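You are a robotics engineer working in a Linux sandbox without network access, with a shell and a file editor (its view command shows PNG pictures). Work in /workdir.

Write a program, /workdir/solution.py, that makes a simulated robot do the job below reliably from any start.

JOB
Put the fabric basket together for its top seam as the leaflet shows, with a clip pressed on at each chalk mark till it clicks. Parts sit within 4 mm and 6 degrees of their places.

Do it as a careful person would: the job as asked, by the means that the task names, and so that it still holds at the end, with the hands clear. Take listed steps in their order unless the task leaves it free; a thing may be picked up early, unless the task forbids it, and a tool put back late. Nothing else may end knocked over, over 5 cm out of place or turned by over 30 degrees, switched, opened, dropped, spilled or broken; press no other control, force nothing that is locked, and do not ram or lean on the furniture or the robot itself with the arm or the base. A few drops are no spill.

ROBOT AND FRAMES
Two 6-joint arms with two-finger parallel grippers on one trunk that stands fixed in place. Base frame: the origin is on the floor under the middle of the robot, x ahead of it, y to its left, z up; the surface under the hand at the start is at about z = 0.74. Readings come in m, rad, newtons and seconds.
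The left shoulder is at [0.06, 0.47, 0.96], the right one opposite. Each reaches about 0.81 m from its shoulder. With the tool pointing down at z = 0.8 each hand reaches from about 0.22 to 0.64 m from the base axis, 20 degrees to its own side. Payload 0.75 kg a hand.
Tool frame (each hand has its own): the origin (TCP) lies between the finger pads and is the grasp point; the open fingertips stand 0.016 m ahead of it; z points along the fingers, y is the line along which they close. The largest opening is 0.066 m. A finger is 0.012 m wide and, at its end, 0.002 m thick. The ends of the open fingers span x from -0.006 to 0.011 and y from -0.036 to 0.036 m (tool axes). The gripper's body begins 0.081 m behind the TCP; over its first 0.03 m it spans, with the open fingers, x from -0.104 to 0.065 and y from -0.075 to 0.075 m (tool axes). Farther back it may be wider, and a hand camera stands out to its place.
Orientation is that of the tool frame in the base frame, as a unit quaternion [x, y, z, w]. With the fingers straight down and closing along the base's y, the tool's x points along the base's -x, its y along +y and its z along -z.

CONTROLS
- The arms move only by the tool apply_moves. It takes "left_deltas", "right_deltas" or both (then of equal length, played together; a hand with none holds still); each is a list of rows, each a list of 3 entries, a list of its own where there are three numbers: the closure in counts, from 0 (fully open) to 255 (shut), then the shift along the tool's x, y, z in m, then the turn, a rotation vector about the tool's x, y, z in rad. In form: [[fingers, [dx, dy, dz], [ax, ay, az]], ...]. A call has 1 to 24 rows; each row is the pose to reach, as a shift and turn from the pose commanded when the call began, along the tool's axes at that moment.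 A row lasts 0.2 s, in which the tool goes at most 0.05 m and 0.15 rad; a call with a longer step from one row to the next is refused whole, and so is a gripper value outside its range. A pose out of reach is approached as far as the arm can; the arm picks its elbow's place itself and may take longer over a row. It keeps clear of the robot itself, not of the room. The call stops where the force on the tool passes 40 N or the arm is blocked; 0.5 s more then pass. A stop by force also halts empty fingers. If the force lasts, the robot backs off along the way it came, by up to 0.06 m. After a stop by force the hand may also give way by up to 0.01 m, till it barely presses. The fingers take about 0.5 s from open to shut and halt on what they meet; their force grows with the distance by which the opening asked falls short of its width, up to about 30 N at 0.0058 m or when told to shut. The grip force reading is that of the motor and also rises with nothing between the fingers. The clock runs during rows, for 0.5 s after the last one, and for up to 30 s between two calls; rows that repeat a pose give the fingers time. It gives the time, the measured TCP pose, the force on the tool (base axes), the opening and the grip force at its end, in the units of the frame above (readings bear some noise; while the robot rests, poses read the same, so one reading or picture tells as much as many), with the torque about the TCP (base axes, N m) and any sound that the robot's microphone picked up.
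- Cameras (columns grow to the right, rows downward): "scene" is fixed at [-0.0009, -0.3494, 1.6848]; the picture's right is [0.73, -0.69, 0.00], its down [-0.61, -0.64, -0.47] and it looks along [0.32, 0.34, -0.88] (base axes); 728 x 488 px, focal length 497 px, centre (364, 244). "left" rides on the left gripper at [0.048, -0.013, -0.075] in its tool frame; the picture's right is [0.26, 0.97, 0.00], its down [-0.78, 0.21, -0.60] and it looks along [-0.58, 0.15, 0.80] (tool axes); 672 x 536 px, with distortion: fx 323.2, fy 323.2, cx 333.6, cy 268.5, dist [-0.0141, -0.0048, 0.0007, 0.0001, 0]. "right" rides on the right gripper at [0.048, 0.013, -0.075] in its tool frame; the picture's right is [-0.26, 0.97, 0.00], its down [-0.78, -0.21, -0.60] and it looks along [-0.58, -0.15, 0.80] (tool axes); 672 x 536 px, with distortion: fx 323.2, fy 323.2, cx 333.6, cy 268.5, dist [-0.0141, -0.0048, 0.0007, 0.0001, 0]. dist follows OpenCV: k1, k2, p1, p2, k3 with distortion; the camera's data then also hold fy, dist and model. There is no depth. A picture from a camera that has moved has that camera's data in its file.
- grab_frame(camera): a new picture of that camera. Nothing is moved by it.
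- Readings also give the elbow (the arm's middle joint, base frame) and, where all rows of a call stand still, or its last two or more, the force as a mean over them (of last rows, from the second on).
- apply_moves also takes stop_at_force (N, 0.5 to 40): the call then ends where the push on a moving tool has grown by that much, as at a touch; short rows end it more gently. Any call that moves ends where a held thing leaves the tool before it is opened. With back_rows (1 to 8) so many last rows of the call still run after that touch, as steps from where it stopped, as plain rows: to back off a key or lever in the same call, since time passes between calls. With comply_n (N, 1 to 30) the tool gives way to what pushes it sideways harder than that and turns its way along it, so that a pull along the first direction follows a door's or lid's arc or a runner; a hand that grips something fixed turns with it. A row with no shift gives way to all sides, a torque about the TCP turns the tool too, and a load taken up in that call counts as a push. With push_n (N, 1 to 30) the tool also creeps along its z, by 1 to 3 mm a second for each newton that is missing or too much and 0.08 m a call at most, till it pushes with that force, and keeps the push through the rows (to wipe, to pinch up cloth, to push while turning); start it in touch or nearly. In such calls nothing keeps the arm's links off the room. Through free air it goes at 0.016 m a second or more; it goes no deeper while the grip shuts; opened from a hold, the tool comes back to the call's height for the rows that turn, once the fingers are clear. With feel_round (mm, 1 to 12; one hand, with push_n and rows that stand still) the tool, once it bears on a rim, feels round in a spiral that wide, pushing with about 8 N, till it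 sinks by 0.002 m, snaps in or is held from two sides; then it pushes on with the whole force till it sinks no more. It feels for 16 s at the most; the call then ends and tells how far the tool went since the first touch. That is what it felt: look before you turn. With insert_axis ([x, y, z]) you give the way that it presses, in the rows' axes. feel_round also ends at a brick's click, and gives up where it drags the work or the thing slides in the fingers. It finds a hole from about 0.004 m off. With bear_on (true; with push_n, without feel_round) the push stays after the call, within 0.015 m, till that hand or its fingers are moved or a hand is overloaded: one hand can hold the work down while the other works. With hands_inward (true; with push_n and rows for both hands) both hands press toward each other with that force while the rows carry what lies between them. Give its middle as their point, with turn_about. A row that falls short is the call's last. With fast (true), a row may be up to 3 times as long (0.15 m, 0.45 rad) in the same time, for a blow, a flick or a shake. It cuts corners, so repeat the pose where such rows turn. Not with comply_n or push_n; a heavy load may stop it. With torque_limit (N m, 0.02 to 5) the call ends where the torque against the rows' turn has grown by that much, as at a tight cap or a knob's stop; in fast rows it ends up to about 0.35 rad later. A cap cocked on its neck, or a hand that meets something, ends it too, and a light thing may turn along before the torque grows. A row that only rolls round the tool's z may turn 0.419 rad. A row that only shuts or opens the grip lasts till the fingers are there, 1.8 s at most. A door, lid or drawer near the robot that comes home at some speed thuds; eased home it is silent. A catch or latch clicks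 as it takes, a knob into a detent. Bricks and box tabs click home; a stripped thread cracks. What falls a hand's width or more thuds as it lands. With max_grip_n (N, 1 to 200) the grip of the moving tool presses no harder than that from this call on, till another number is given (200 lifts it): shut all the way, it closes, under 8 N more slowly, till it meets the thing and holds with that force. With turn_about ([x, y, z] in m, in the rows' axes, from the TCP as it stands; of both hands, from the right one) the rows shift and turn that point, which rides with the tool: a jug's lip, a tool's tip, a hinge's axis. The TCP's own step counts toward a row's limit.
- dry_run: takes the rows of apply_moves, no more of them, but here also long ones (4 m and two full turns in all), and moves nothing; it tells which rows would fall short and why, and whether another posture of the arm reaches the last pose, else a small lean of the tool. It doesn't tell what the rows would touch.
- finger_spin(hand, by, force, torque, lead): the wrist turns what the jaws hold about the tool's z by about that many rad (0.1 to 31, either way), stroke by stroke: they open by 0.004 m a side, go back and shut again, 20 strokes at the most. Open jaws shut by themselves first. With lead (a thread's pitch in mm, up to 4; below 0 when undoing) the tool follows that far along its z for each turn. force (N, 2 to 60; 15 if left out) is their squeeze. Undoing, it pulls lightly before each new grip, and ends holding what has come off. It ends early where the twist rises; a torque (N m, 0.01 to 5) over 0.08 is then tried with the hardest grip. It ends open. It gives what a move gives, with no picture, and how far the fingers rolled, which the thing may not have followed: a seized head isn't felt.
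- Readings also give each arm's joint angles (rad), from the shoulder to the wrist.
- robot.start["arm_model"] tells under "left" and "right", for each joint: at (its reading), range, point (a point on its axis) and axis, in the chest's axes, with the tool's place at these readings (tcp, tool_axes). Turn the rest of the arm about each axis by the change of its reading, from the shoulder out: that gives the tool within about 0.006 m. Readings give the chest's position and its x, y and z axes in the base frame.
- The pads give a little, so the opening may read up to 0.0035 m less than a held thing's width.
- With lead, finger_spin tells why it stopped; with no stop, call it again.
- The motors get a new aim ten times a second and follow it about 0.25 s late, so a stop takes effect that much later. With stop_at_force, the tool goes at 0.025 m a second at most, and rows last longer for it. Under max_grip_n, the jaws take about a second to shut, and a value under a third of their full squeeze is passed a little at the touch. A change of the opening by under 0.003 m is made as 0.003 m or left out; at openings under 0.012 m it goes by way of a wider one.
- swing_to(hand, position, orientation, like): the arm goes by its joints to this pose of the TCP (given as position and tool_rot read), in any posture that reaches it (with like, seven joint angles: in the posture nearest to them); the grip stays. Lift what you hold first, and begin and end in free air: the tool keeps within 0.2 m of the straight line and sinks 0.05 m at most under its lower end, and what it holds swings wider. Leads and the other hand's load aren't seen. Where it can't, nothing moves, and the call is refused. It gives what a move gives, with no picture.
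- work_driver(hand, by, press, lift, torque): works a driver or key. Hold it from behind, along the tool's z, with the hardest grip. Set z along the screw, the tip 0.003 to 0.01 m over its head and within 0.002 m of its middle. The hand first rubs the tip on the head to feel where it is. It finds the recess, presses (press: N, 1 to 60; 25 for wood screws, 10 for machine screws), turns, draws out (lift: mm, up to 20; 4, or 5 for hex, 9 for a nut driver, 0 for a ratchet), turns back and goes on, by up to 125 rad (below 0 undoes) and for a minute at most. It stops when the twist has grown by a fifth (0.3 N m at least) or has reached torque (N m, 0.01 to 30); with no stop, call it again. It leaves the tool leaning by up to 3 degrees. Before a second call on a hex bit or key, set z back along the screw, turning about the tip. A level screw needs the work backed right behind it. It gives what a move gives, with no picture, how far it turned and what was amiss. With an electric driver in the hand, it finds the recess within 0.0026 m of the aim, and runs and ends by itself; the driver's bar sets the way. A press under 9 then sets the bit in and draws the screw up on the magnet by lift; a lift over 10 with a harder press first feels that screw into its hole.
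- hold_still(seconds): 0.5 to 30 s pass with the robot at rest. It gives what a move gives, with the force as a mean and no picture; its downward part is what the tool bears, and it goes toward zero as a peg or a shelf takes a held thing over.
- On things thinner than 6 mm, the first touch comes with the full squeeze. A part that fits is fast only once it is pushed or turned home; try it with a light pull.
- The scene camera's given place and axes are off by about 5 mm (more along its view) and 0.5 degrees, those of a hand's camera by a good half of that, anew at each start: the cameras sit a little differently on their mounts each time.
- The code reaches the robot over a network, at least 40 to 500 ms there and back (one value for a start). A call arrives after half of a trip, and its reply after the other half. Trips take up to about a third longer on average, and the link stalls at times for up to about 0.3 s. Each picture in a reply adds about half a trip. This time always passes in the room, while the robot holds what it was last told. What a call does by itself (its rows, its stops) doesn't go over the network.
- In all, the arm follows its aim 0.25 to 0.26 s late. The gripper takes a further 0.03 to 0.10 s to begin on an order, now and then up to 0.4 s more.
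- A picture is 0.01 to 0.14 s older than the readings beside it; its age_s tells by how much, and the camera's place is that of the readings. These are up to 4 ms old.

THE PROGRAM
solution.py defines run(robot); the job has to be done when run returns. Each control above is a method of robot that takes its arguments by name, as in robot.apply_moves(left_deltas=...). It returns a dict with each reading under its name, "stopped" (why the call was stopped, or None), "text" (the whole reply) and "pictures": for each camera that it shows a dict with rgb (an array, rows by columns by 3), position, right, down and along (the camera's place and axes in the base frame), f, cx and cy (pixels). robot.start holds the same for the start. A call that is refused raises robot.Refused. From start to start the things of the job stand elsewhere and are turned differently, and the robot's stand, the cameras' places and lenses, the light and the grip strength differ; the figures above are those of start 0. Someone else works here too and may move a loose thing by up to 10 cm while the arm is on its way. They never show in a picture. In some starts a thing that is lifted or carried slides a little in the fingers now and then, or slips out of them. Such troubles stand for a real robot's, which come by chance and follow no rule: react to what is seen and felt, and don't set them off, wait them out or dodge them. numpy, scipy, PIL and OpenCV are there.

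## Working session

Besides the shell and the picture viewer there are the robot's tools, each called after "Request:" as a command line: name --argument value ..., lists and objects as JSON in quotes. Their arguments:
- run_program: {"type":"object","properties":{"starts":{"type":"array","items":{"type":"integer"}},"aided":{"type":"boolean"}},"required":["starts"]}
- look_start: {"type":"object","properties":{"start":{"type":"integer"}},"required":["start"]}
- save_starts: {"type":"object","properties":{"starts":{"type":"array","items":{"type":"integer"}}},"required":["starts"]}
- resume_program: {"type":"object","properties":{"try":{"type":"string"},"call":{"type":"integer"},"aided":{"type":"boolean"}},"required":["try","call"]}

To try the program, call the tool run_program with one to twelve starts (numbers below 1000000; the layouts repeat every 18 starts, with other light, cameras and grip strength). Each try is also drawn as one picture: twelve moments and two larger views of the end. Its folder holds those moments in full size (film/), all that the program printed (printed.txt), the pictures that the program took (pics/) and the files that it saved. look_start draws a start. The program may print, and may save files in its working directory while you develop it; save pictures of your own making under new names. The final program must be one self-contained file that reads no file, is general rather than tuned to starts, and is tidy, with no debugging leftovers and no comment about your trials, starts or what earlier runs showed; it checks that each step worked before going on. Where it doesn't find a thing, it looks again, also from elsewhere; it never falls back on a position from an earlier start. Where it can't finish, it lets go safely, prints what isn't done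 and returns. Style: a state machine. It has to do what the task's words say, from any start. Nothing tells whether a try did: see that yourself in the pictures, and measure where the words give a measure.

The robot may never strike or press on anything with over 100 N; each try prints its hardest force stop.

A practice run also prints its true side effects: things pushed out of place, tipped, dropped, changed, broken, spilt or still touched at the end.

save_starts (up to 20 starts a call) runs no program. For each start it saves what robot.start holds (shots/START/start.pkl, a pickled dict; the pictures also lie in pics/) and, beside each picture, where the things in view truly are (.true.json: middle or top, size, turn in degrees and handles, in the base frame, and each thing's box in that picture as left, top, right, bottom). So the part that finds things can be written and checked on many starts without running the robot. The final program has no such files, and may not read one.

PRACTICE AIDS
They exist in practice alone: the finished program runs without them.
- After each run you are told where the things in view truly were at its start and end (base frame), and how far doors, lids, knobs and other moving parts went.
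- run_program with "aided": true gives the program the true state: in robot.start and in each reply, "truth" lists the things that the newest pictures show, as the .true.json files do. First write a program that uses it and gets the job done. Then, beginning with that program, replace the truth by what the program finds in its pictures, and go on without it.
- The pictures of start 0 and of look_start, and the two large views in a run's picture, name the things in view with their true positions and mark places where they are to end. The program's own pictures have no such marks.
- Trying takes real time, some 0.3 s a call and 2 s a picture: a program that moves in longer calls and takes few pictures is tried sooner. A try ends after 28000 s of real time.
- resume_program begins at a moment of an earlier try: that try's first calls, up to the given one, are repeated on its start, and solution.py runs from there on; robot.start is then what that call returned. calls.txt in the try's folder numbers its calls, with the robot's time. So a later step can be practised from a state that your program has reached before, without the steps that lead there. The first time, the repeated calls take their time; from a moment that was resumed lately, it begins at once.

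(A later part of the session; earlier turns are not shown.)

```bash
cd /workdir; ls; wc -l src/*.py; ls dev; ls runs 2>/dev/null | tail -20
```

```text
dev
pics
runs
shots
solution.py
src
start0
v
   85 src/a_geom.py
  404 src/b_vision.py
  150 src/c_models.py
  102 src/d_hand.py
  288 src/e_arm.py
  102 src/f_clips.py
  820 src/g_job.py
 1951 total
a1.py
base0.py
ed.py
finger.pkl
fits.pkl
l.sh
lib.py
mk.py
mk.sh
mont.py
mount.pkl
names.py
src_ctx7
src_v1
t1.py
t10.py
t11.py
t12.py
t13.py
t14.py
t15.py
t16.py
t2.py
t20.py
t21.py
t22.py
t23.py
t24.py
t25.py
t26.py
t27.py
t3.py
t30.py
t31.py
t32.py
t33.py
t34.py
t35.py
t36.py
t37.py
t4.py
t40.py
t41.py
t42.py
t43.py
t44.py
t45.py
t46.py
t47.py
t48.py
t49.py
t5.py
t50.py
t51.py
t52.py
t53.py
t54.py
t55.py
t6.py
t7.py
t8.py
t9.py
tri.py
x1.py
x2.py
x3.py
x4.py
x5.py
x6.py
x7.py
x8.py
x_body.py
x_short.py
x_stop.py
xlib.py
zoom.py
020_start1
020_start4
021_start0
022_start1
023_start0
023_start1
023_start4
024_start4
024_start9
025_start0
026_start0
027_start0
028_start0
029_start0
030_start0
030_start13
030_start17
030_start4
030_start6
030_start9
```

```bash
cd /workdir; cat src/e_arm.py
```

```text
# ---------------------------------------------------------------- the arms

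SHOULDER = {'left': np.array([0.06, 0.47, 0.96]), 'right': np.array([0.06, -0.47, 0.96])}
FLANGE = np.array([[0, 0, 1], [0, 1, 0], [-1, 0, 0.0]])
UPPER, ELBOW_OFFSET, FOREARM, HAND = 0.3, 0.0596, 0.3, 0.1997
LIMITS = np.array([[-2.9, 2.9], [-1.7, 1.15], [0.55, 3.0], [-2.0, 2.0], [0.3, 2.12], [-2.96, 2.96]])
STICKING = np.array([0.0026, 0.0102, 0.0078, 0.004, 0.0037, 0.003])  # rad that an aim must lead a joint to move it
STIFFNESS = np.array([300, 300, 300, 100, 100, 100])  # N m / rad
OPEN = 0.066


def joints_for(side, pose):
    """The six joint angles for a tool pose; a pose too far away gives a stretched elbow."""
    w = pose.p - HAND * pose.R[:, 2] - SHOULDER[side]
    swing, r = np.arctan2(w[1], w[0]), np.hypot(w[0], w[1])
    link, kink = np.hypot(ELBOW_OFFSET, UPPER), np.arctan2(ELBOW_OFFSET, UPPER)
    bend = np.arccos(np.clip((w @ w - link ** 2 - FOREARM ** 2) / (2 * link * FOREARM), -1, 1))
    lift = np.arctan2(r, w[2]) - np.arctan2(FOREARM * np.sin(bend), link + FOREARM * np.cos(bend)) - kink
    M = (rz(swing) @ ry(lift + bend + kink - np.pi / 2)).T @ pose.R @ FLANGE.T
    return np.array([swing, lift, bend + kink, np.arctan2(M[1, 0], -M[2, 0]),
                     np.arccos(np.clip(M[0, 0], -1, 1)), np.arctan2(M[0, 1], M[0, 2])])


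def pose_at(side, q):
    upper, fore = rz(q[0]) @ ry(q[1]), rz(q[0]) @ ry(q[1] + q[2] - np.pi / 2)
    R = fore @ rx(q[3]) @ ry(q[4]) @ rx(q[5]) @ FLANGE
    return Pose(SHOULDER[side] + upper @ [ELBOW_OFFSET, 0, UPPER] + FOREARM * fore[:, 0] + HAND * R[:, 2], R)


class Setback(Exception):
    """A step didn't work out."""


class Blocked(Setback):
    """A move was out of reach or was stopped on its way."""


class Astray(Setback):
    """The basket isn't seen where it stood."""


class Arm:
    """One arm. Poses are true ones: the joints' offsets are learned from what its camera sees."""

    def __init__(self, robot, side, scene):
        self.robot, self.side, self.scene = robot, side, scene
        self.offset = np.zeros(6)
        self.mount = camera_mount(side)
        self.mounts, self.sightings = [], []
        self.grip, self.gentle, self.load, self.held = 0, False, None, None
        self.take(robot.start)
        self.restart()
        self.balance = white_balance(robot.start['pictures'][side], side)
        self.learn_mount(robot.start['pictures'][side])

    def call(self, control, **arguments):
        try:
            return getattr(self.robot, control)(**arguments)
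        except self.robot.Refused as refusal:
            self.want = self.aim - self.bias
            raise Blocked(str(refusal)) from refusal

    def take(self, reply):
        read = Pose(reply[self.side + '_position'], Rotation.from_quat(reply[self.side + '_tool_rot']).as_matrix())
        self.q = joints_for(self.side, read)
        self.gap = reply[self.side + '_finger_gap']
        self.force = np.array(reply[self.side + '_wrist_force'])
        self.heard = str(reply.get('heard', ''))

    def restart(self):
        """Takes the measured joints as the commanded ones."""
        self.want, self.aim = self.q.copy(), self.q.copy()
        self.way, self.bias, self.biases = np.zeros(6), np.zeros(6), []

    @property
    def now(self):
        return pose_at(self.side, self.q + self.offset)

    @property
    def goal(self):
        return pose_at(self.side, self.want + self.offset)

    def joints(self, pose):
        return joints_for(self.side, pose) - self.offset

    def leeway(self, *poses):
        """How far (rad) the joints stay inside their working range at the poses; negative out of reach."""
        q = np.array([self.joints(pose) for pose in poses])
        return min((q - LIMITS[:, 0]).min(), (LIMITS[:, 1] - q).min())

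    def room(self, pose, obstacles):
        """The room to spare around the hand, the elbow and the load, which may droop."""
        q = self.joints(pose)
        carried = pose.inv()(SHOULDER[self.side] + rz(q[0]) @ ry(q[1]) @ [0, 0, UPPER] + 0.035 * np.vstack([np.eye(3), -np.eye(3)]))
        if self.load:
            load = self.held(self.load.P[::len(self.load.P) // 150 + 1])
            carried = np.vstack([carried, load - 0.2 * np.outer(np.linalg.norm(load, axis=1), pose.R[2])])
        return clearance(pose, round(self.gap, 3), obstacles, carried)

    # ------------------------------------------------------------ moving

    def aims_for(self, path):
        """The aims that make the joints follow a path: each leads its joint by the friction's share."""
        aims = []
        for q in path:
            self.way = np.clip(self.way + (q - self.want) / 0.001, -1, 1)
            self.want = q
            aims.append(q + self.bias + STICKING * self.way)
        return aims

    def send(self, aims, **options):
        """Plays joint aims, one a row; steps that are too long for a row are split."""
        path, last = [], self.aim
        for q in aims:
            far, angle = pose_at(self.side, last).apart(pose_at(self.side, q))
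            n = int(max(far / 0.045, angle / 0.135, np.abs(q - last).max() / 0.2)) + 1
            path += [last + (q - last) * (i + 1) / n for i in range(n)]
            last = q
        for first in range(0, len(path), 24):
            part = path[first:first + 24]
            back = pose_at(self.side, self.aim).inv()
            steps = [back * pose_at(self.side, q) for q in part]
            rows = [[self.grip, s.p.tolist(), turn_of(s.R).tolist()] for s in steps]
            reply = self.call('apply_moves', **{self.side + '_deltas': rows}, **options)
            self.take(reply)
            DEV.setdefault('moves', []).append((DEV['robot'].n, self.side, np.array([self.aim] + part), self.q, self.force, self.grip, self.want))  #D
            self.aim = part[-1]
            if reply['stopped']:
                self.restart()
                raise Blocked(reply['stopped'])
            if 'out of reach' in reply['text'] or np.abs(self.q - self.aim).max() > 0.1:
                self.reset_aim()
                raise Blocked('the arm has fallen short')

    def reset_aim(self):
        """After a row that fell short, the commanded pose is unknown: a short swing upward sets it anew."""
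        self.restart()
        q = self.joints(self.raised(self.goal, self.goal.p[2] + 0.02))
        pose = pose_at(self.side, q)
        self.take(self.call('swing_to', hand=self.side, position=pose.p.tolist(), like=np.insert(q, 2, 0).tolist(),
                            orientation=Rotation.from_matrix(pose.R).as_quat().tolist()))
        self.want = self.aim = q

    def straight(self, start, pose, step):
        if self.leeway(pose) < min(-0.05, self.leeway(start)):
            raise Blocked('out of reach')
        far, angle = start.apart(pose)
        n = int(max(far, 0.25 * angle) / step) + 1
        return [self.joints(start.toward(pose, (i + 1) / n)) for i in range(n)]

    def line(self, *poses, step=0.02, **options):
        """Straight moves through the poses, with at most `step` metres a row."""
        path = sum((self.straight(a, b, step) for a, b in zip((self.goal,) + poses, poses)), [])
        self.send(self.aims_for(path), **options)

    def raised(self, pose, height):
        """The pose at a height or above it, drawn toward the shoulder where reach demands it."""
        high = pose.shifted(0, 0, max(0, height - pose.p[2]))
        inward = unit((SHOULDER[self.side] - pose.p) * [1, 1, 0])
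        need = min(0, self.leeway(pose))
        return max((high.shifted(inward * d) for d in np.arange(0, 0.2, 0.005)), key=lambda p: min(need, self.leeway(p)))

    def rise(self, by, step=0.008):
        self.line(self.raised(self.goal, self.goal.p[2] + by), step=step)

    def travel(self, pose, step=0.035):
        """Up to the lowest height that is free, across by the joints and down again."""
        start, obstacles = self.goal, self.scene.obstacles(self)
        for height in np.arange(min(start.p[2], pose.p[2]), 1.07, 0.015):
            ends = self.raised(start, height), self.raised(pose, height)
            a, b = self.joints(ends[0]), self.joints(ends[1])
            n = int(max(ends[0].apart(ends[1])[0], 0.27 * np.abs(a - b).max()) / step) + 1
            across = [a + (b - a) * i / n for i in range(n + 1)]
            if all(self.room(pose_at(self.side, q + self.offset), obstacles) > 0.015 for q in across):
                break
        up, down = self.straight(start, ends[0], step), self.straight(ends[1], pose, step)
        aims = self.aims_for(up)
        if self.biases:
            self.bias = min(self.biases, key=lambda known: np.abs(known[0] - down[-1]) @ [2, 2, 2, 1, 1, 0.3])[1]
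        self.send(aims + self.aims_for(across[1:] + down))

    def arrive(self, pose, point=(0, 0, 0), within=0.001, weights=np.diag([1, 1, 0.6]), rise=0.02, tries=3):
        """Comes down onto a pose by a short stroke, which friction lets repeat well, till `point` is on its place."""
        q, top = self.joints(pose), self.raised(pose, pose.p[2] + rise)
        onward = np.where(self.joints(pose.shifted(0, 0, -0.01)) - q > -0.0005, 1, -1)
        run_up = onward * np.array([0.005, 0.003, 0.005, 0.008, 0.006, 0.012])
        stroke = [self.joints(top.toward(pose, s)) - (1 - s) * run_up for s in (0, 0.25, 0.5, 0.7, 0.87, 1)]
        for _ in range(tries):
            self.send(self.aims_for(self.straight(self.goal, top, 0.02)[:-1] + stroke[:1] + stroke))
            now = self.now
            miss, twist = pose(point) - now(point), turn_of(pose.R @ now.R.T)
            log('      stroke', (weights @ miss) * 1000, twist * 1000)  #D
            if np.linalg.norm(weights @ miss) < within and np.linalg.norm(twist) < 0.009:
                break
            twist *= ramp(np.linalg.norm(twist), 0.002, 0.008)
            self.bias = self.bias + 0.9 * (self.joints(pose.turned(turn(twist), pose(point)).shifted(miss)) - q)
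        self.biases = [(q, self.bias)] + self.biases[:40]
        if np.linalg.norm(miss) > 0.006:
            self.bias, self.biases = np.zeros(6), []
            raise Blocked('something is in the way')

    def sink(self, *poses, step=0.002, **options):
        """Goes down through the poses; a setback if the load stays behind."""
        self.line(*poses, step=step, **options)
        log('      sink', (self.now.p - self.goal.p) * 1000, turn_of(self.now.R @ self.goal.R.T) * 1000, self.force)  #D
        if self.now.apart(self.goal)[0] > 0.003 and self.force[2] > 5.5:
            raise Blocked('it does not go in')

    def press(self, *newtons):
        """Pushes straight down with one force after the other, a row each."""
        drop = np.array([self.goal.p[2] - pose_at(self.side, self.want + self.offset + 1e-4 * e).p[2] for e in np.eye(6)])
        rest, = self.aims_for([self.want])
        self.send([rest + force * drop / 1e-4 / STIFFNESS for force in newtons])

    def fingers(self, gap):
        grip = int(round(255 * (1 - gap / OPEN)))
        if gap > 0:
            self.load = self.held = None
        if grip != self.grip:
            self.grip = grip
            self.send([self.aim] * 2, **({'max_grip_n': 200} if self.gentle else {}))
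            self.gentle = False

    def squeeze(self, newtons):
        """Limits the grip's force till the fingers move next."""
        self.gentle = True
        self.send([self.aim] * 2, max_grip_n=newtons)

    @property
    def holding(self):
        return self.load is not None and self.gap > 0.0006

    # ------------------------------------------------------------ looking

    def look(self):
        picture = self.call('grab_frame', camera=self.side)['pictures'][self.side]
        if self.gap > 0.064 and len(self.mounts) < 7:
            self.learn_mount(picture)
        shot = Shot(picture, self.now * self.mount, self.balance)
        shot.q = self.q
        hide_fingers(shot, self.now, self.gap)
        return shot

    def learn_mount(self, picture):
        mount, share = find_mount(picture, self.side, self.gap)
        if share > 0.5:
            nominal = camera_mount(self.side).R
            self.mounts.append(np.r_[mount.p, turn_of(mount.R @ nominal.T)])
            x = np.median(self.mounts, 0)
            self.mount = Pose(x[:3], turn(x[3:]) @ nominal)

    def learn(self, shot, pose, level, height, name):
        """Refits the joints' offsets to all sightings of upright things, which stood still under one name."""
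        seen = shot.camera.inv() * pose * Pose([0, 0, height])
        self.sightings.append((name, level + height, shot.q, seen))

        def misses(offset):
            groups = {}
            for key, z, q, seen in self.sightings:
                groups.setdefault(key, []).append((pose_at(self.side, q + offset) * self.mount * seen, z))
            out = [offset / 0.025]
            for group in groups.values():
                v = np.array([np.r_[T.p - [0, 0, z], T.R[:2, 2], wrap(T.yaw - group[0][0].yaw, np.pi)] for T, z in group])
                out.append(((v - np.median(v, 0) * [1, 1, 0, 0, 0, 1]) / [0.001, 0.001, 0.001, 0.007, 0.007, 0.004]).ravel())
            return np.concatenate(out)

        self.offset = least_squares(misses, self.offset, loss='soft_l1', x_scale=0.01, max_nfev=15).x
        shot.camera = pose_at(self.side, shot.q + self.offset) * self.mount
        return shot.camera * seen * Pose([0, 0, -height])

    def view(self, point, distance, yaw, slant):
        """The tool pose that shows a point in the free part of the picture, looking along yaw, slant from upright."""
        R = rz(yaw) @ ry(rad(25) - slant) @ DOWN
        sight = unit(self.mount.R @ [0, -0.2, 1])
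        return Pose(point - R @ (self.mount.p + distance * sight), R)

    def look_at(self, point, distance, swing=0.0, slant=25):
        """Looks at a point, swung (degrees) from the direction that the shoulder sees it in, as far as there is room."""
        outward, obstacles = np.arctan2(*(point - SHOULDER[self.side])[1::-1]), self.scene.obstacles(self)
        changes = [(a, b, c) for a in range(-180, 180, 20) for b in range(-25, 40, 5) for c in (1, 1.25, 1.6)]
        for a, b, c in sorted(changes, key=lambda x: np.hypot(x[0] / 2, x[1]) + 45 * (x[2] - 1)):
            pose = self.view(point, distance * c, outward + rad(swing + a), rad(slant + b))
            if self.leeway(pose, pose.shifted(0, 0, 0.02)) > 0.08 and self.room(pose, obstacles) > 0.018:
                self.travel(pose)
                return self.look()
        raise Blocked('there is no place to look from')
```

```bash
cd /workdir; sed -n 1,420p src/g_job.py
```

```text
# ---------------------------------------------------------------- the job

PARKED = {'left': Pose([0.26, 0.42, 1.02], DOWN), 'right': Pose([0.28, -0.40, 1.02], DOWN)}
HALF_TURN = flat(0, 0, 0, np.pi)
FLIPS = (Pose(), HALF_TURN)
AJAR = 0.026
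SHEET_PLAY = (0.002, 0.0004, 0.025, 0.008)


class Part:
    """A big thing that is searched by its colour: its model, outer size, level and the least share of a good fit."""

    def __init__(self, name, model, colour, size, level, need):
        self.name, self.model, self.colour, self.size, self.level, self.need = name, model, colour, size, level, need


SHELL_PART = Part('shell', SHELL, 'deep red', (0.19, 0.14, 0.1), TABLE, 0.72)
LINED_PART = Part('shell', LINED, 'deep red', (0.19, 0.14, 0.1), TABLE, 0.6)
BASKET_PART = Part('shell', BASKET, 'deep red', (0.19, 0.14, 0.1), TABLE, 0.6)
LINING_PART = Part('lining', LINING, 'stripes', (0.18, 0.13, 0.096), MAT, 0.72)
PAD_PART = Part('pad', PAD, 'deep red', (0.167, 0.117, 0.004), MAT, 0.75)
RACK_PART = Part('rack', RACK, 'felt', (0.28, 0.28, 0.008), TABLE, 0.58)


def pinch(point, yaw, tilt):
    """A tool pose on an upright wall that runs along yaw; the camera is ahead and the fingers lean ahead by tilt."""
    return Pose(point, rz(yaw) @ ry(-tilt) @ rz(np.pi) @ DOWN)


def wall_grips(half_x, half_y, z, tilts, ways=(90, -90), from_corner=1.0):
    """Grips on a box's walls, in their middle or at some distance from the corner ahead."""
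    walls = zip(rad([0, 180, 90, 270]), (half_x, half_x, half_y, half_y), (half_y, half_y, half_x, half_x))
    return [pinch(rz(a) @ [r, np.sign(b) * max(0, half - from_corner), z], a + b, rad(t))
            for (a, r, half), t, b in product(walls, tilts, rad(ways))]


def upright(pose, level=None):
    return flat(*pose.p[:2], pose.p[2] if level is None else level, pose.yaw)


class Insert:
    """The lining or the pad: its grips, its level at home, and the shell before and after it went in."""

    def __init__(self, part, grips, home, before, after):
        self.name, self.part, self.grips, self.home, self.before, self.after = part.name, part, grips, home, before, after


class Sheet:
    """A stiffener or handle: where it waits in the rack, and its wall and final level in the basket."""

    def __init__(self, name, model, length, height, slot, along, wall, level):
        self.name, self.model, self.length, self.height, self.wall, self.level = name, model, length, height, wall, level
        self.in_rack = flat(slot / 1000, along, 0.008, np.pi / 2)
        self.home = wall.shifted(0, 0, level)
        self.corner = Pose([length / 2, 0, 0])


def inserts():
    lining_grips = wall_grips(0.0873, 0.0623, 0.088, (0, 12, -12, 24, -24, 35), (-90,), 0.033)
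    tab_grips = [pinch([0, 0, 0.03], a, rad(t)) for t in (0, 10, -10, 20, -20, 28, -28) for a in (0, np.pi)]
    return [Insert(LINING_PART, lining_grips, 0.004, SHELL_PART, LINED_PART),
            Insert(PAD_PART, tab_grips, 0.007, LINED_PART, BASKET_PART)]


def sheets():
    long_walls = [flat(0, s * 0.06525, 0) for s in (1, -1)]
    short_walls = [flat(s * 0.09025, 0, 0, np.pi / 2) for s in (1, -1)]
    return ([Sheet('long stiffener', LONG_CARD, 0.154, 0.092, x, 0.062, w, 0.004) for x, w in zip(SLOTS[1:], long_walls)]
            + [Sheet('short stiffener', SHORT_CARD, 0.104, 0.058, x, -0.09, w, 0.004) for x, w in zip(SLOTS[1:], short_walls)]
            + [Sheet('handle', HANDLE, 0.104, 0.104, SLOTS[0], y, w, 0.062) for y, w in zip((-0.072, 0.072), short_walls)])


class Scene:
    """What is known of the things on the table, and what is still to be done."""

    def __init__(self):
        self.place = {'shell': flat(0.45, 0.05, TABLE), 'lining': flat(0.5, 0.38, MAT),
                      'pad': flat(0.38, 0.38, MAT), 'rack': flat(0.44, -0.23, TABLE)}
        self.inserts, self.sheets = inserts(), sheets()
        self.seats = [flat(x / 1000, s * 0.0655, RIM - 0.019) for s in (-1, 1) for x in MARKS]
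        self.fitted, self.spots, self.arms = [], [], []
        self.surveyed = self.on_bench = False

    @property
    def basket(self):
        return self.inserts[0].before if self.inserts else BASKET_PART

    def fittings(self, basket):
        return [(model, basket * pose) for model, pose in self.fitted]

    def waiting(self):
        return [(sheet.model, self.place['rack'] * sheet.in_rack) for sheet in self.sheets]

    def obstacles(self, arm, but=None):
        """The things that an arm has to keep clear of, without its load and the clip at the spot `but`."""
        rack, basket = self.place['rack'], self.place['shell']
        things = [(RACK, rack), (MAT_BULK, flat(0.45, 0.38, TABLE)), (BASE_PLATE, flat(0, 0, TABLE))]
        if self.sheets:
            things.append((STREWN_BULK, rack))
        things += [(HAND_BULK, other.now) for other in self.arms if other is not arm]
        things += self.waiting()[arm.load in (LONG_CARD, SHORT_CARD, HANDLE):]
        things += [(SPOT_BULK, flat(*p[:2], TABLE)) for p in self.spots if p is not but]
        if not self.surveyed:
            return things + [(MAT_BULK, flat(0.45, y, TABLE + 0.01)) for y in (-0.3, 0.05)]
        if arm.load is not BASKET:
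            bulks = {HANDLE: HANDLE_BULK, CLIP: CLIP_BULK}
            things += [(BASKET_BULK, basket)] + [(bulks[m], pose) for m, pose in self.fittings(basket) if m in bulks]
        return things + [(SIDE_WALL, flat(*rack.p))]

    def undone(self):
        return [x.name for x in self.inserts + self.sheets] + ['clip'] * len(self.seats)


class Job:
    """The states of the job are the methods that return the name of the next state."""

    def __init__(self, robot):
        self.scene = Scene()
        self.left, self.right = self.scene.arms = [Arm(robot, side, self.scene) for side in ('left', 'right')]
        self.place = self.scene.place
        self.source = self.target = self.bench = self.failed = None
        self.setbacks = self.effort = 0
        self.astray = False

    # ------------------------------------------------------------ finding and grasping

    def locate(self, arm, part, distance=0.25, swing=0, slant=25):
        """Fits a standing part where it was last seen; else searches around, also from other sides."""
        guess = upright(self.place[part.name], part.level)
        spread = (0.01, 0.01, 0.004, 0.015, 0.015, 0.06) if len(arm.sightings) > 2 else (0.02, 0.02, 0.015, 0.05, 0.05, 0.1)
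        aim, far = guess.p, distance

        def fit_from(pose):
            others = self.scene.fittings(pose) if part is BASKET_PART else []
            others += [(a.load, a.now * a.held) for a in self.scene.arms if a.load]
            return fit_outline(shot, part.model, pose, spread, (25, 12, 5), others)

        for attempt in range(8):
            shot = arm.look_at(aim * [1, 1, 0] + [0, 0, part.level + part.size[2] / 2], far, swing, slant)
            fit = fit_from(guess)
            if fit.share < part.need or fit.count <= 90:
                starts = [p * flat(0, 0, 0, a) for p in search_box([shot], part.colour, part.size, part.level, aim, 0.22)
                          for a in (0, -0.15, 0.15)]
                period = np.pi / 2 if part is RACK_PART else np.pi
                starts = [flat(*p.p, guess.yaw + wrap(p.yaw - guess.yaw, period)) for p in starts]
                fit = max((fit_from(p) for p in starts), key=lambda f: f.share * (f.count > 90))
            log('  locate', part.name, attempt, f'{fit.share:.2f}', fit.count, pp(fit.pose))  #D
            draw(shot, [fit], part.name)  #D
            if fit.share >= part.need and fit.count > 90:
                guess, self.place[part.name] = upright(fit.pose, part.level), upright(fit.pose)
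                if far == distance and np.linalg.norm((guess.p - aim)[:2]) < 0.04:
                    return shot, fit.pose
                aim, far = guess.p, distance
            else:
                swing += (50, -100)[attempt % 2]
                aim, far = guess.p + 0.08 * (attempt > 1) * rz(2.1 * attempt)[0], 0.38
        raise Setback(f'the {part.name} is not found')

    def calibrate(self, arm, part, views):
        """Learns the arm's joint offsets from several views of one part."""
        name = len(arm.sightings)
        for distance, swing, slant in views:
            before = self.place[part.name]
            shot, pose = self.locate(arm, part, distance, swing, slant)
            if pose.apart(before)[0] > (0.012 if len(arm.sightings) > 2 else 0.035):
                name = len(arm.sightings)
            pose = arm.learn(shot, pose, part.level, part.size[2], name)
            self.place[part.name] = upright(pose, part.level)
            log('  learn', pp(pose), np.degrees(arm.offset))  #D

    def grasp(self, arm, model, pose, hold, thickness, rise=0.03):
        """Closes the open hand on a part and checks the opening."""
        arm.arrive(pose * hold, rise=rise)
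        self.source = arm.goal
        arm.fingers(0)
        arm.load, arm.held = model, arm.now.inv() * pose
        log('  grasp', pv(hold), pv(arm.held * hold), arm.gap)  #D
        if not max(0.0006, thickness - 0.0035) < arm.gap < thickness + 0.002:
            arm.fingers(0.035)
            raise Setback('the grip has missed')

    def pick_up(self, arm, part, pose, hold, thickness):
        """Goes over a big part, looks whether it still stands there and lifts it."""
        arm.fingers(0.036)
        arm.travel(arm.raised(pose * hold, (pose * hold).p[2] + 0.055))
        shot = arm.look()
        fit = fit_outline(shot, part.model, pose, (0.003, 0.003, 0.002, 0.008, 0.008, 0.02), (12, 5), pivot=hold.p)
        log('  before', f'{fit.share:.2f}', fit.count, pv(pose.inv() * fit.pose))  #D
        draw(shot, [fit], 'before')  #D
        if fit.share < 0.5:
            raise Setback(f'the {part.name} is no longer there')
        self.grasp(arm, part.model, upright(fit.pose).shifted(fit.pose(hold.p) - upright(fit.pose)(hold.p)), hold, thickness)
        arm.rise(0.03)

    def see_held(self, arm, shot, play, plain=True):
        """Refits the held part, and tells by how much it has swung in the fingers.

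        play: how far it may have slid along and across the pads, turned between them and leant against them.
        plain: the part has to be plain to see; in other pictures a weak fit is passed over.
        """
        others = [(self.scene.basket.model, self.place['shell'])] * (arm.load is not BASKET)

        def fit_with(wider, swing, reaches):
            spread = np.array([wider * play[0], play[1], wider * play[0], play[3], wider * play[2], play[3]])
            axes = arm.held.R.T ** 2
            return fit_outline(shot, arm.load, arm.now * Pose([0, 0, 0], ry(swing)) * arm.held,
                               np.r_[axes @ spread[:3], axes @ spread[3:]], reaches, others, pivot=arm.held.inv().p)

        fit = fit_with(1, 0, (14, 6))
        if fit.share < 0.72:
            wide = max((fit_with(3, swing, (30, 12, 5)) for swing in np.arange(-3, 4) * 0.09), key=Fit.merit)
            fit = wide if wide.share > 0.75 and wide.merit() > fit.merit() + 12 else fit
        log('  in hand', f'{fit.share:.2f}', fit.count, pv((arm.now * arm.held).inv() * fit.pose))  #D
        draw(shot, [fit, Fit(self.place['shell'])], 'held')  #D
        if not plain and fit.share < 0.75:
            return 0.0
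        if fit.share < 0.55:
            raise Setback('the part does not hang in the hand as it should')
        swing = fit.pose.apart(arm.now * arm.held)[1]
        arm.held = arm.now.inv() * fit.pose
        return swing

    def basket_in(self, shot, arm):
        """Refits the basket in a picture from close above it."""
        before = upright(self.place['shell'], TABLE)
        others = self.scene.fittings(before) + ([(arm.load, arm.now * arm.held)] if arm.load else [])
        fit = max((fit_outline(shot, self.scene.basket.model, before, (far, far, 0.002, 0.008, 0.008, 5 * far), reaches, others)
                   for far, reaches in ((0.0015, (4,)), (0.004, (10, 5)), (0.01, (26, 12, 5)))), key=Fit.merit)
        log('  basket', f'{fit.share:.2f}', fit.count, pv(before.inv() * fit.pose))  #D
        draw(shot, [fit], 'basket')  #D
        if fit.share < 0.5 or fit.count < 15:
            raise Astray('the basket is not where it was')
        self.place['shell'] = fit.pose
        return fit

    def let_sink(self, arm):
        """Lets go of a part that slides home by itself, and feels that it has left the fingers."""
        load, held = arm.load, arm.held
        arm.fingers(AJAR)
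        arm.fingers(0)
        if arm.gap > 0.0006:
            arm.load, arm.held = load, held
            raise Blocked('it does not sink in')
        arm.fingers(AJAR)

    def withdraw(self, arm):
        arm.rise(0.05, 0.015)
        arm.fingers(OPEN)

    def park(self, arm):
        if arm.goal.apart(PARKED[arm.side])[0] > 0.02:
            arm.travel(PARKED[arm.side])

    def next_step(self):
        scene, self.setbacks, self.effort = self.scene, 0, 0
        if scene.inserts:
            return 'take_insert'
        if not scene.on_bench:
            return 'choose_bench'
        return 'take_sheet' if scene.sheets else 'take_clip' if scene.seats else 'finish'

    # ------------------------------------------------------------ states: lining and pad

    def survey(self):
        self.park(self.left)
        self.calibrate(self.right, RACK_PART, ((0.33, -30, 25), (0.3, 50, 30), (0.3, -90, 25), (0.26, -10, 45)))
        self.park(self.right)
        self.calibrate(self.left, SHELL_PART, ((0.3, 0, 30), (0.27, 60, 25), (0.27, -50, 25), (0.24, 20, 45)))
        self.scene.surveyed = True
        return self.next_step()

    def take_insert(self):
        arm, insert, shell = self.left, self.scene.inserts[0], self.place['shell']
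        self.park(self.right)
        arm.fingers(OPEN)
        pose = upright(self.locate(arm, insert.part, 0.24)[1])

        def merit(option):
            start, end = pose * option[0], shell * option[1] * option[0]
            room = arm.leeway(start, start.shifted(0, 0, 0.06), end, end.shifted(0, 0, 0.125))
            return min(room, 0.2) - 0.003 * slope(start) + abs(option[0].p[1]) - 10 * (room < 0)

        hold, self.target = max(((h, f) for h in insert.grips for f in FLIPS), key=merit)
        self.pick_up(arm, insert.part, pose, hold, 0.0025 if insert.part is LINING_PART else 0.004)
        return 'put_insert'

    def lowest(self, tool, heights):
        """The first of some heights at which the fingers, shut or ajar, stay clear of the basket's walls."""
        walls = [(SHELL_BULK, self.place['shell'])]
        return next(z for z in heights if all(clearance(tool(z), gap, walls) > 0.003 for gap in (0.003, AJAR)))

    def over_shell(self, height, corner=np.zeros(3), inset=0.0, lean=0.0):
        """The tool pose for the held insert; a corner of it may be set in from the walls, with the rest leaning up from it."""
        sx, sy, _ = np.sign(corner)
        part = Pose(corner + [-sx * inset, -sy * inset, height], turn([-0.14 * sy * lean, 0.1 * sx * lean, 0])) * Pose(-corner)
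        return self.place['shell'] * self.target * part * self.left.held.inv()

    def see_mouth(self, shot):
        """Refits the shell under the held lining, starting from places at which more of its rim would show."""
        before, lining = upright(self.place['shell'], TABLE), [(LINING, self.left.now * self.left.held)]
        outward = np.sign(before.inv()(shot.camera.p)) * [1, 1, 0]
        fit = max((fit_outline(shot, MOUTH, before * Pose(far * outward), (0.008, 0.008, 0.002, 0.008, 0.008, 0.03), reaches, lining, before)
                   for far, reaches in ((0, (5,)), (0.004, (12, 5)), (0.008, (30, 12, 5)))), key=Fit.merit)
        log('  mouth', f'{fit.share:.2f}', fit.count, pv(before.inv() * fit.pose))  #D
        draw(shot, [fit], 'basket')  #D
        if fit.share < 0.75 or fit.count < 30:
            raise Astray('the shell is not where it was')
        self.place['shell'] = fit.pose

    def put_insert(self):
        """Lines the part up over the shell, by the hand's camera."""
        arm, lining = self.left, self.scene.inserts[0].part is LINING_PART
        aside = (self.place['shell'] * self.target).R @ (np.sign((arm.held.inv() * arm.mount).p) * [-0.012, -0.012, 0])
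        arm.travel(self.over_shell(0.125).shifted(aside * lining), 0.025)
        shot = arm.look()
        self.see_held(arm, shot, (0.002, 0.0006, 0.02, 0.015))
        if lining:
            self.see_mouth(shot)
        for _ in range(4):
            arm.arrive(self.over_shell(0.109), arm.held.p)
            shot = arm.look()
            if lining:
                self.see_held(arm, shot, (0.001, 0.0004, 0.01, 0.01), False)
                self.see_mouth(shot)
            else:
                self.basket_in(shot, arm)
            miss = (self.place['shell'] * self.target).inv() * arm.now * arm.held
            log('   miss', pv(miss), (self.place['shell'] * self.target).R @ miss.p * 1000)  #D
            tell('shell', 'lining', 'pad')  #D
            if np.abs(miss.p[:2]).max() < 0.0015 and miss.apart(Pose())[1] < 0.014:
                break
        return 'lower_lining' if lining else 'lower_pad'

    def lower_lining(self):
        """Once it is in the shell's mouth, the lining is held loosely, so that it can't jam."""
        arm = self.left
        arm.sink(self.over_shell(0.087))
        arm.sink(self.over_shell(0.072), step=0.003)
        arm.squeeze(2)
        arm.sink(self.over_shell(self.lowest(self.over_shell, np.arange(0.006, 0.1, 0.001))), step=0.005, stop_at_force=14)
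        self.let_sink(arm)
        self.withdraw(arm)
        return 'check_insert'

    def lower_pad(self):
        """The pad goes in by one corner, which slides up to the walls; then it is set level and lowered."""
        arm = self.left
        corner = max((np.array([x, y, 0]) for x, y in product((-0.0835, 0.0835), (-0.0585, 0.0585))),
                     key=lambda c: arm.leeway(self.over_shell(0.106, c, 0.004, 1)))
        arm.sink(self.over_shell(0.107, corner, 0.004, 1), self.over_shell(0.091, corner, 0.004, 1), step=0.003)
        arm.sink(self.over_shell(0.09, corner, -0.0025, 1), self.over_shell(0.087, corner, -0.0025), self.over_shell(0.077), step=0.003)
        arm.sink(self.over_shell(self.lowest(self.over_shell, np.arange(0.009, 0.1, 0.001))), step=0.005, stop_at_force=14)
        arm.fingers(AJAR)
        arm.line(arm.raised(arm.goal, TABLE + 0.15), step=0.015)
        arm.fingers(OPEN)
        return 'check_insert'

    def check_insert(self):
        insert = self.scene.inserts[0]
        shot, shell = self.locate(self.left, insert.after, 0.24, slant=15)
        home = shell.shifted(0, 0, insert.home)
        fit = fit_outline(shot, insert.part.model, home, (0.002, 0.002, 0.005, 0.03, 0.03, 0.02), (10, 5), [(insert.before.model, shell)])
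        log('  check', f'{fit.share:.2f}', fit.count, pv(home.inv() * fit.pose))  #D
        draw(shot, [fit], 'check')  #D
        self.scene.inserts.pop(0)
        return self.next_step()

    # ------------------------------------------------------------ states: the basket goes beside the rack

    def choose_bench(self):
        arm, rack = self.right, self.place['rack']
        self.park(self.left)
        arm.fingers(OPEN)
        self.see_clips(rack([-0.03, -0.2, 0.02]), 0.3, 0)
        xs = np.arange(max(0.42, rack.p[0] - 0.07), 0.515, 0.005)
        benches = [flat(x, rack.p[1] - 0.262, TABLE) for x in xs]

        def in_way(bench):
            return [p for p in self.scene.spots if (np.abs(bench.inv()(p)[:2]) < [0.125, 0.097]).all()]

        def serves(bench):
            return all(self.sheet_plans(sheet, rack * sheet.in_rack, bench, 0.02) for sheet in self.scene.sheets)

        self.bench = next(filter(serves, sorted(benches, key=lambda b: len(in_way(b)) + abs(b.p[0] - 0.45))), benches[0])
        blocking = in_way(self.bench)
        log('  bench', pp(self.bench), np.array(blocking) * 1000)  #D
        self.scene.spots.sort(key=lambda p: not any(p is b for b in blocking))
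        return 'take_clip' if blocking else 'take_basket'

    def take_basket(self):
        arm = self.right
        arm.fingers(OPEN)
        basket = upright(self.locate(arm, BASKET_PART, 0.25, slant=40)[1])
        wall = [(SIDE_WALL, flat(*self.place['rack'].p))]

        def merit(option):
            start, end = basket * option[0], self.bench * option[1] * option[0]
            room = arm.leeway(start, start.shifted(0, 0, 0.06), end, end.shifted(0, 0, 0.135))
            return min(room, 0.2) - 0.003 * slope(start) - 10 * (room < 0 or clearance(end, 0.04, wall) < 0.01)

        grips = wall_grips(0.0905, 0.0655, 0.09, (0, 12, -12, 20, -20, 28, -28, 35, -35, 42, -42))
        hold, self.target = max(((h, f) for h in grips for f in FLIPS), key=merit)
        self.pick_up(arm, BASKET_PART, basket, hold, 0.009)
        return 'put_basket'

    def put_basket(self):
        arm, target = self.right, self.bench * self.target
        arm.travel(target.shifted(0, 0, 0.03) * arm.held.inv(), 0.025)
        self.see_held(arm, arm.look(), (0.003, 0.002, 0.05, 0.008), False)
        arm.line(target.shifted(0, 0, -0.002) * arm.held.inv(), step=0.004)
        arm.fingers(0.036)
        self.withdraw(arm)
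        self.place['shell'] = upright(target, TABLE) * (HALF_TURN if target.R[0, 0] < 0 else Pose())
        self.scene.on_bench = True
        self.calibrate(arm, BASKET_PART, ((0.24, 0, 25), (0.22, 80, 25), (0.22, -80, 25)))
        return self.next_step()

    # ------------------------------------------------------------ states: stiffeners and handles
```

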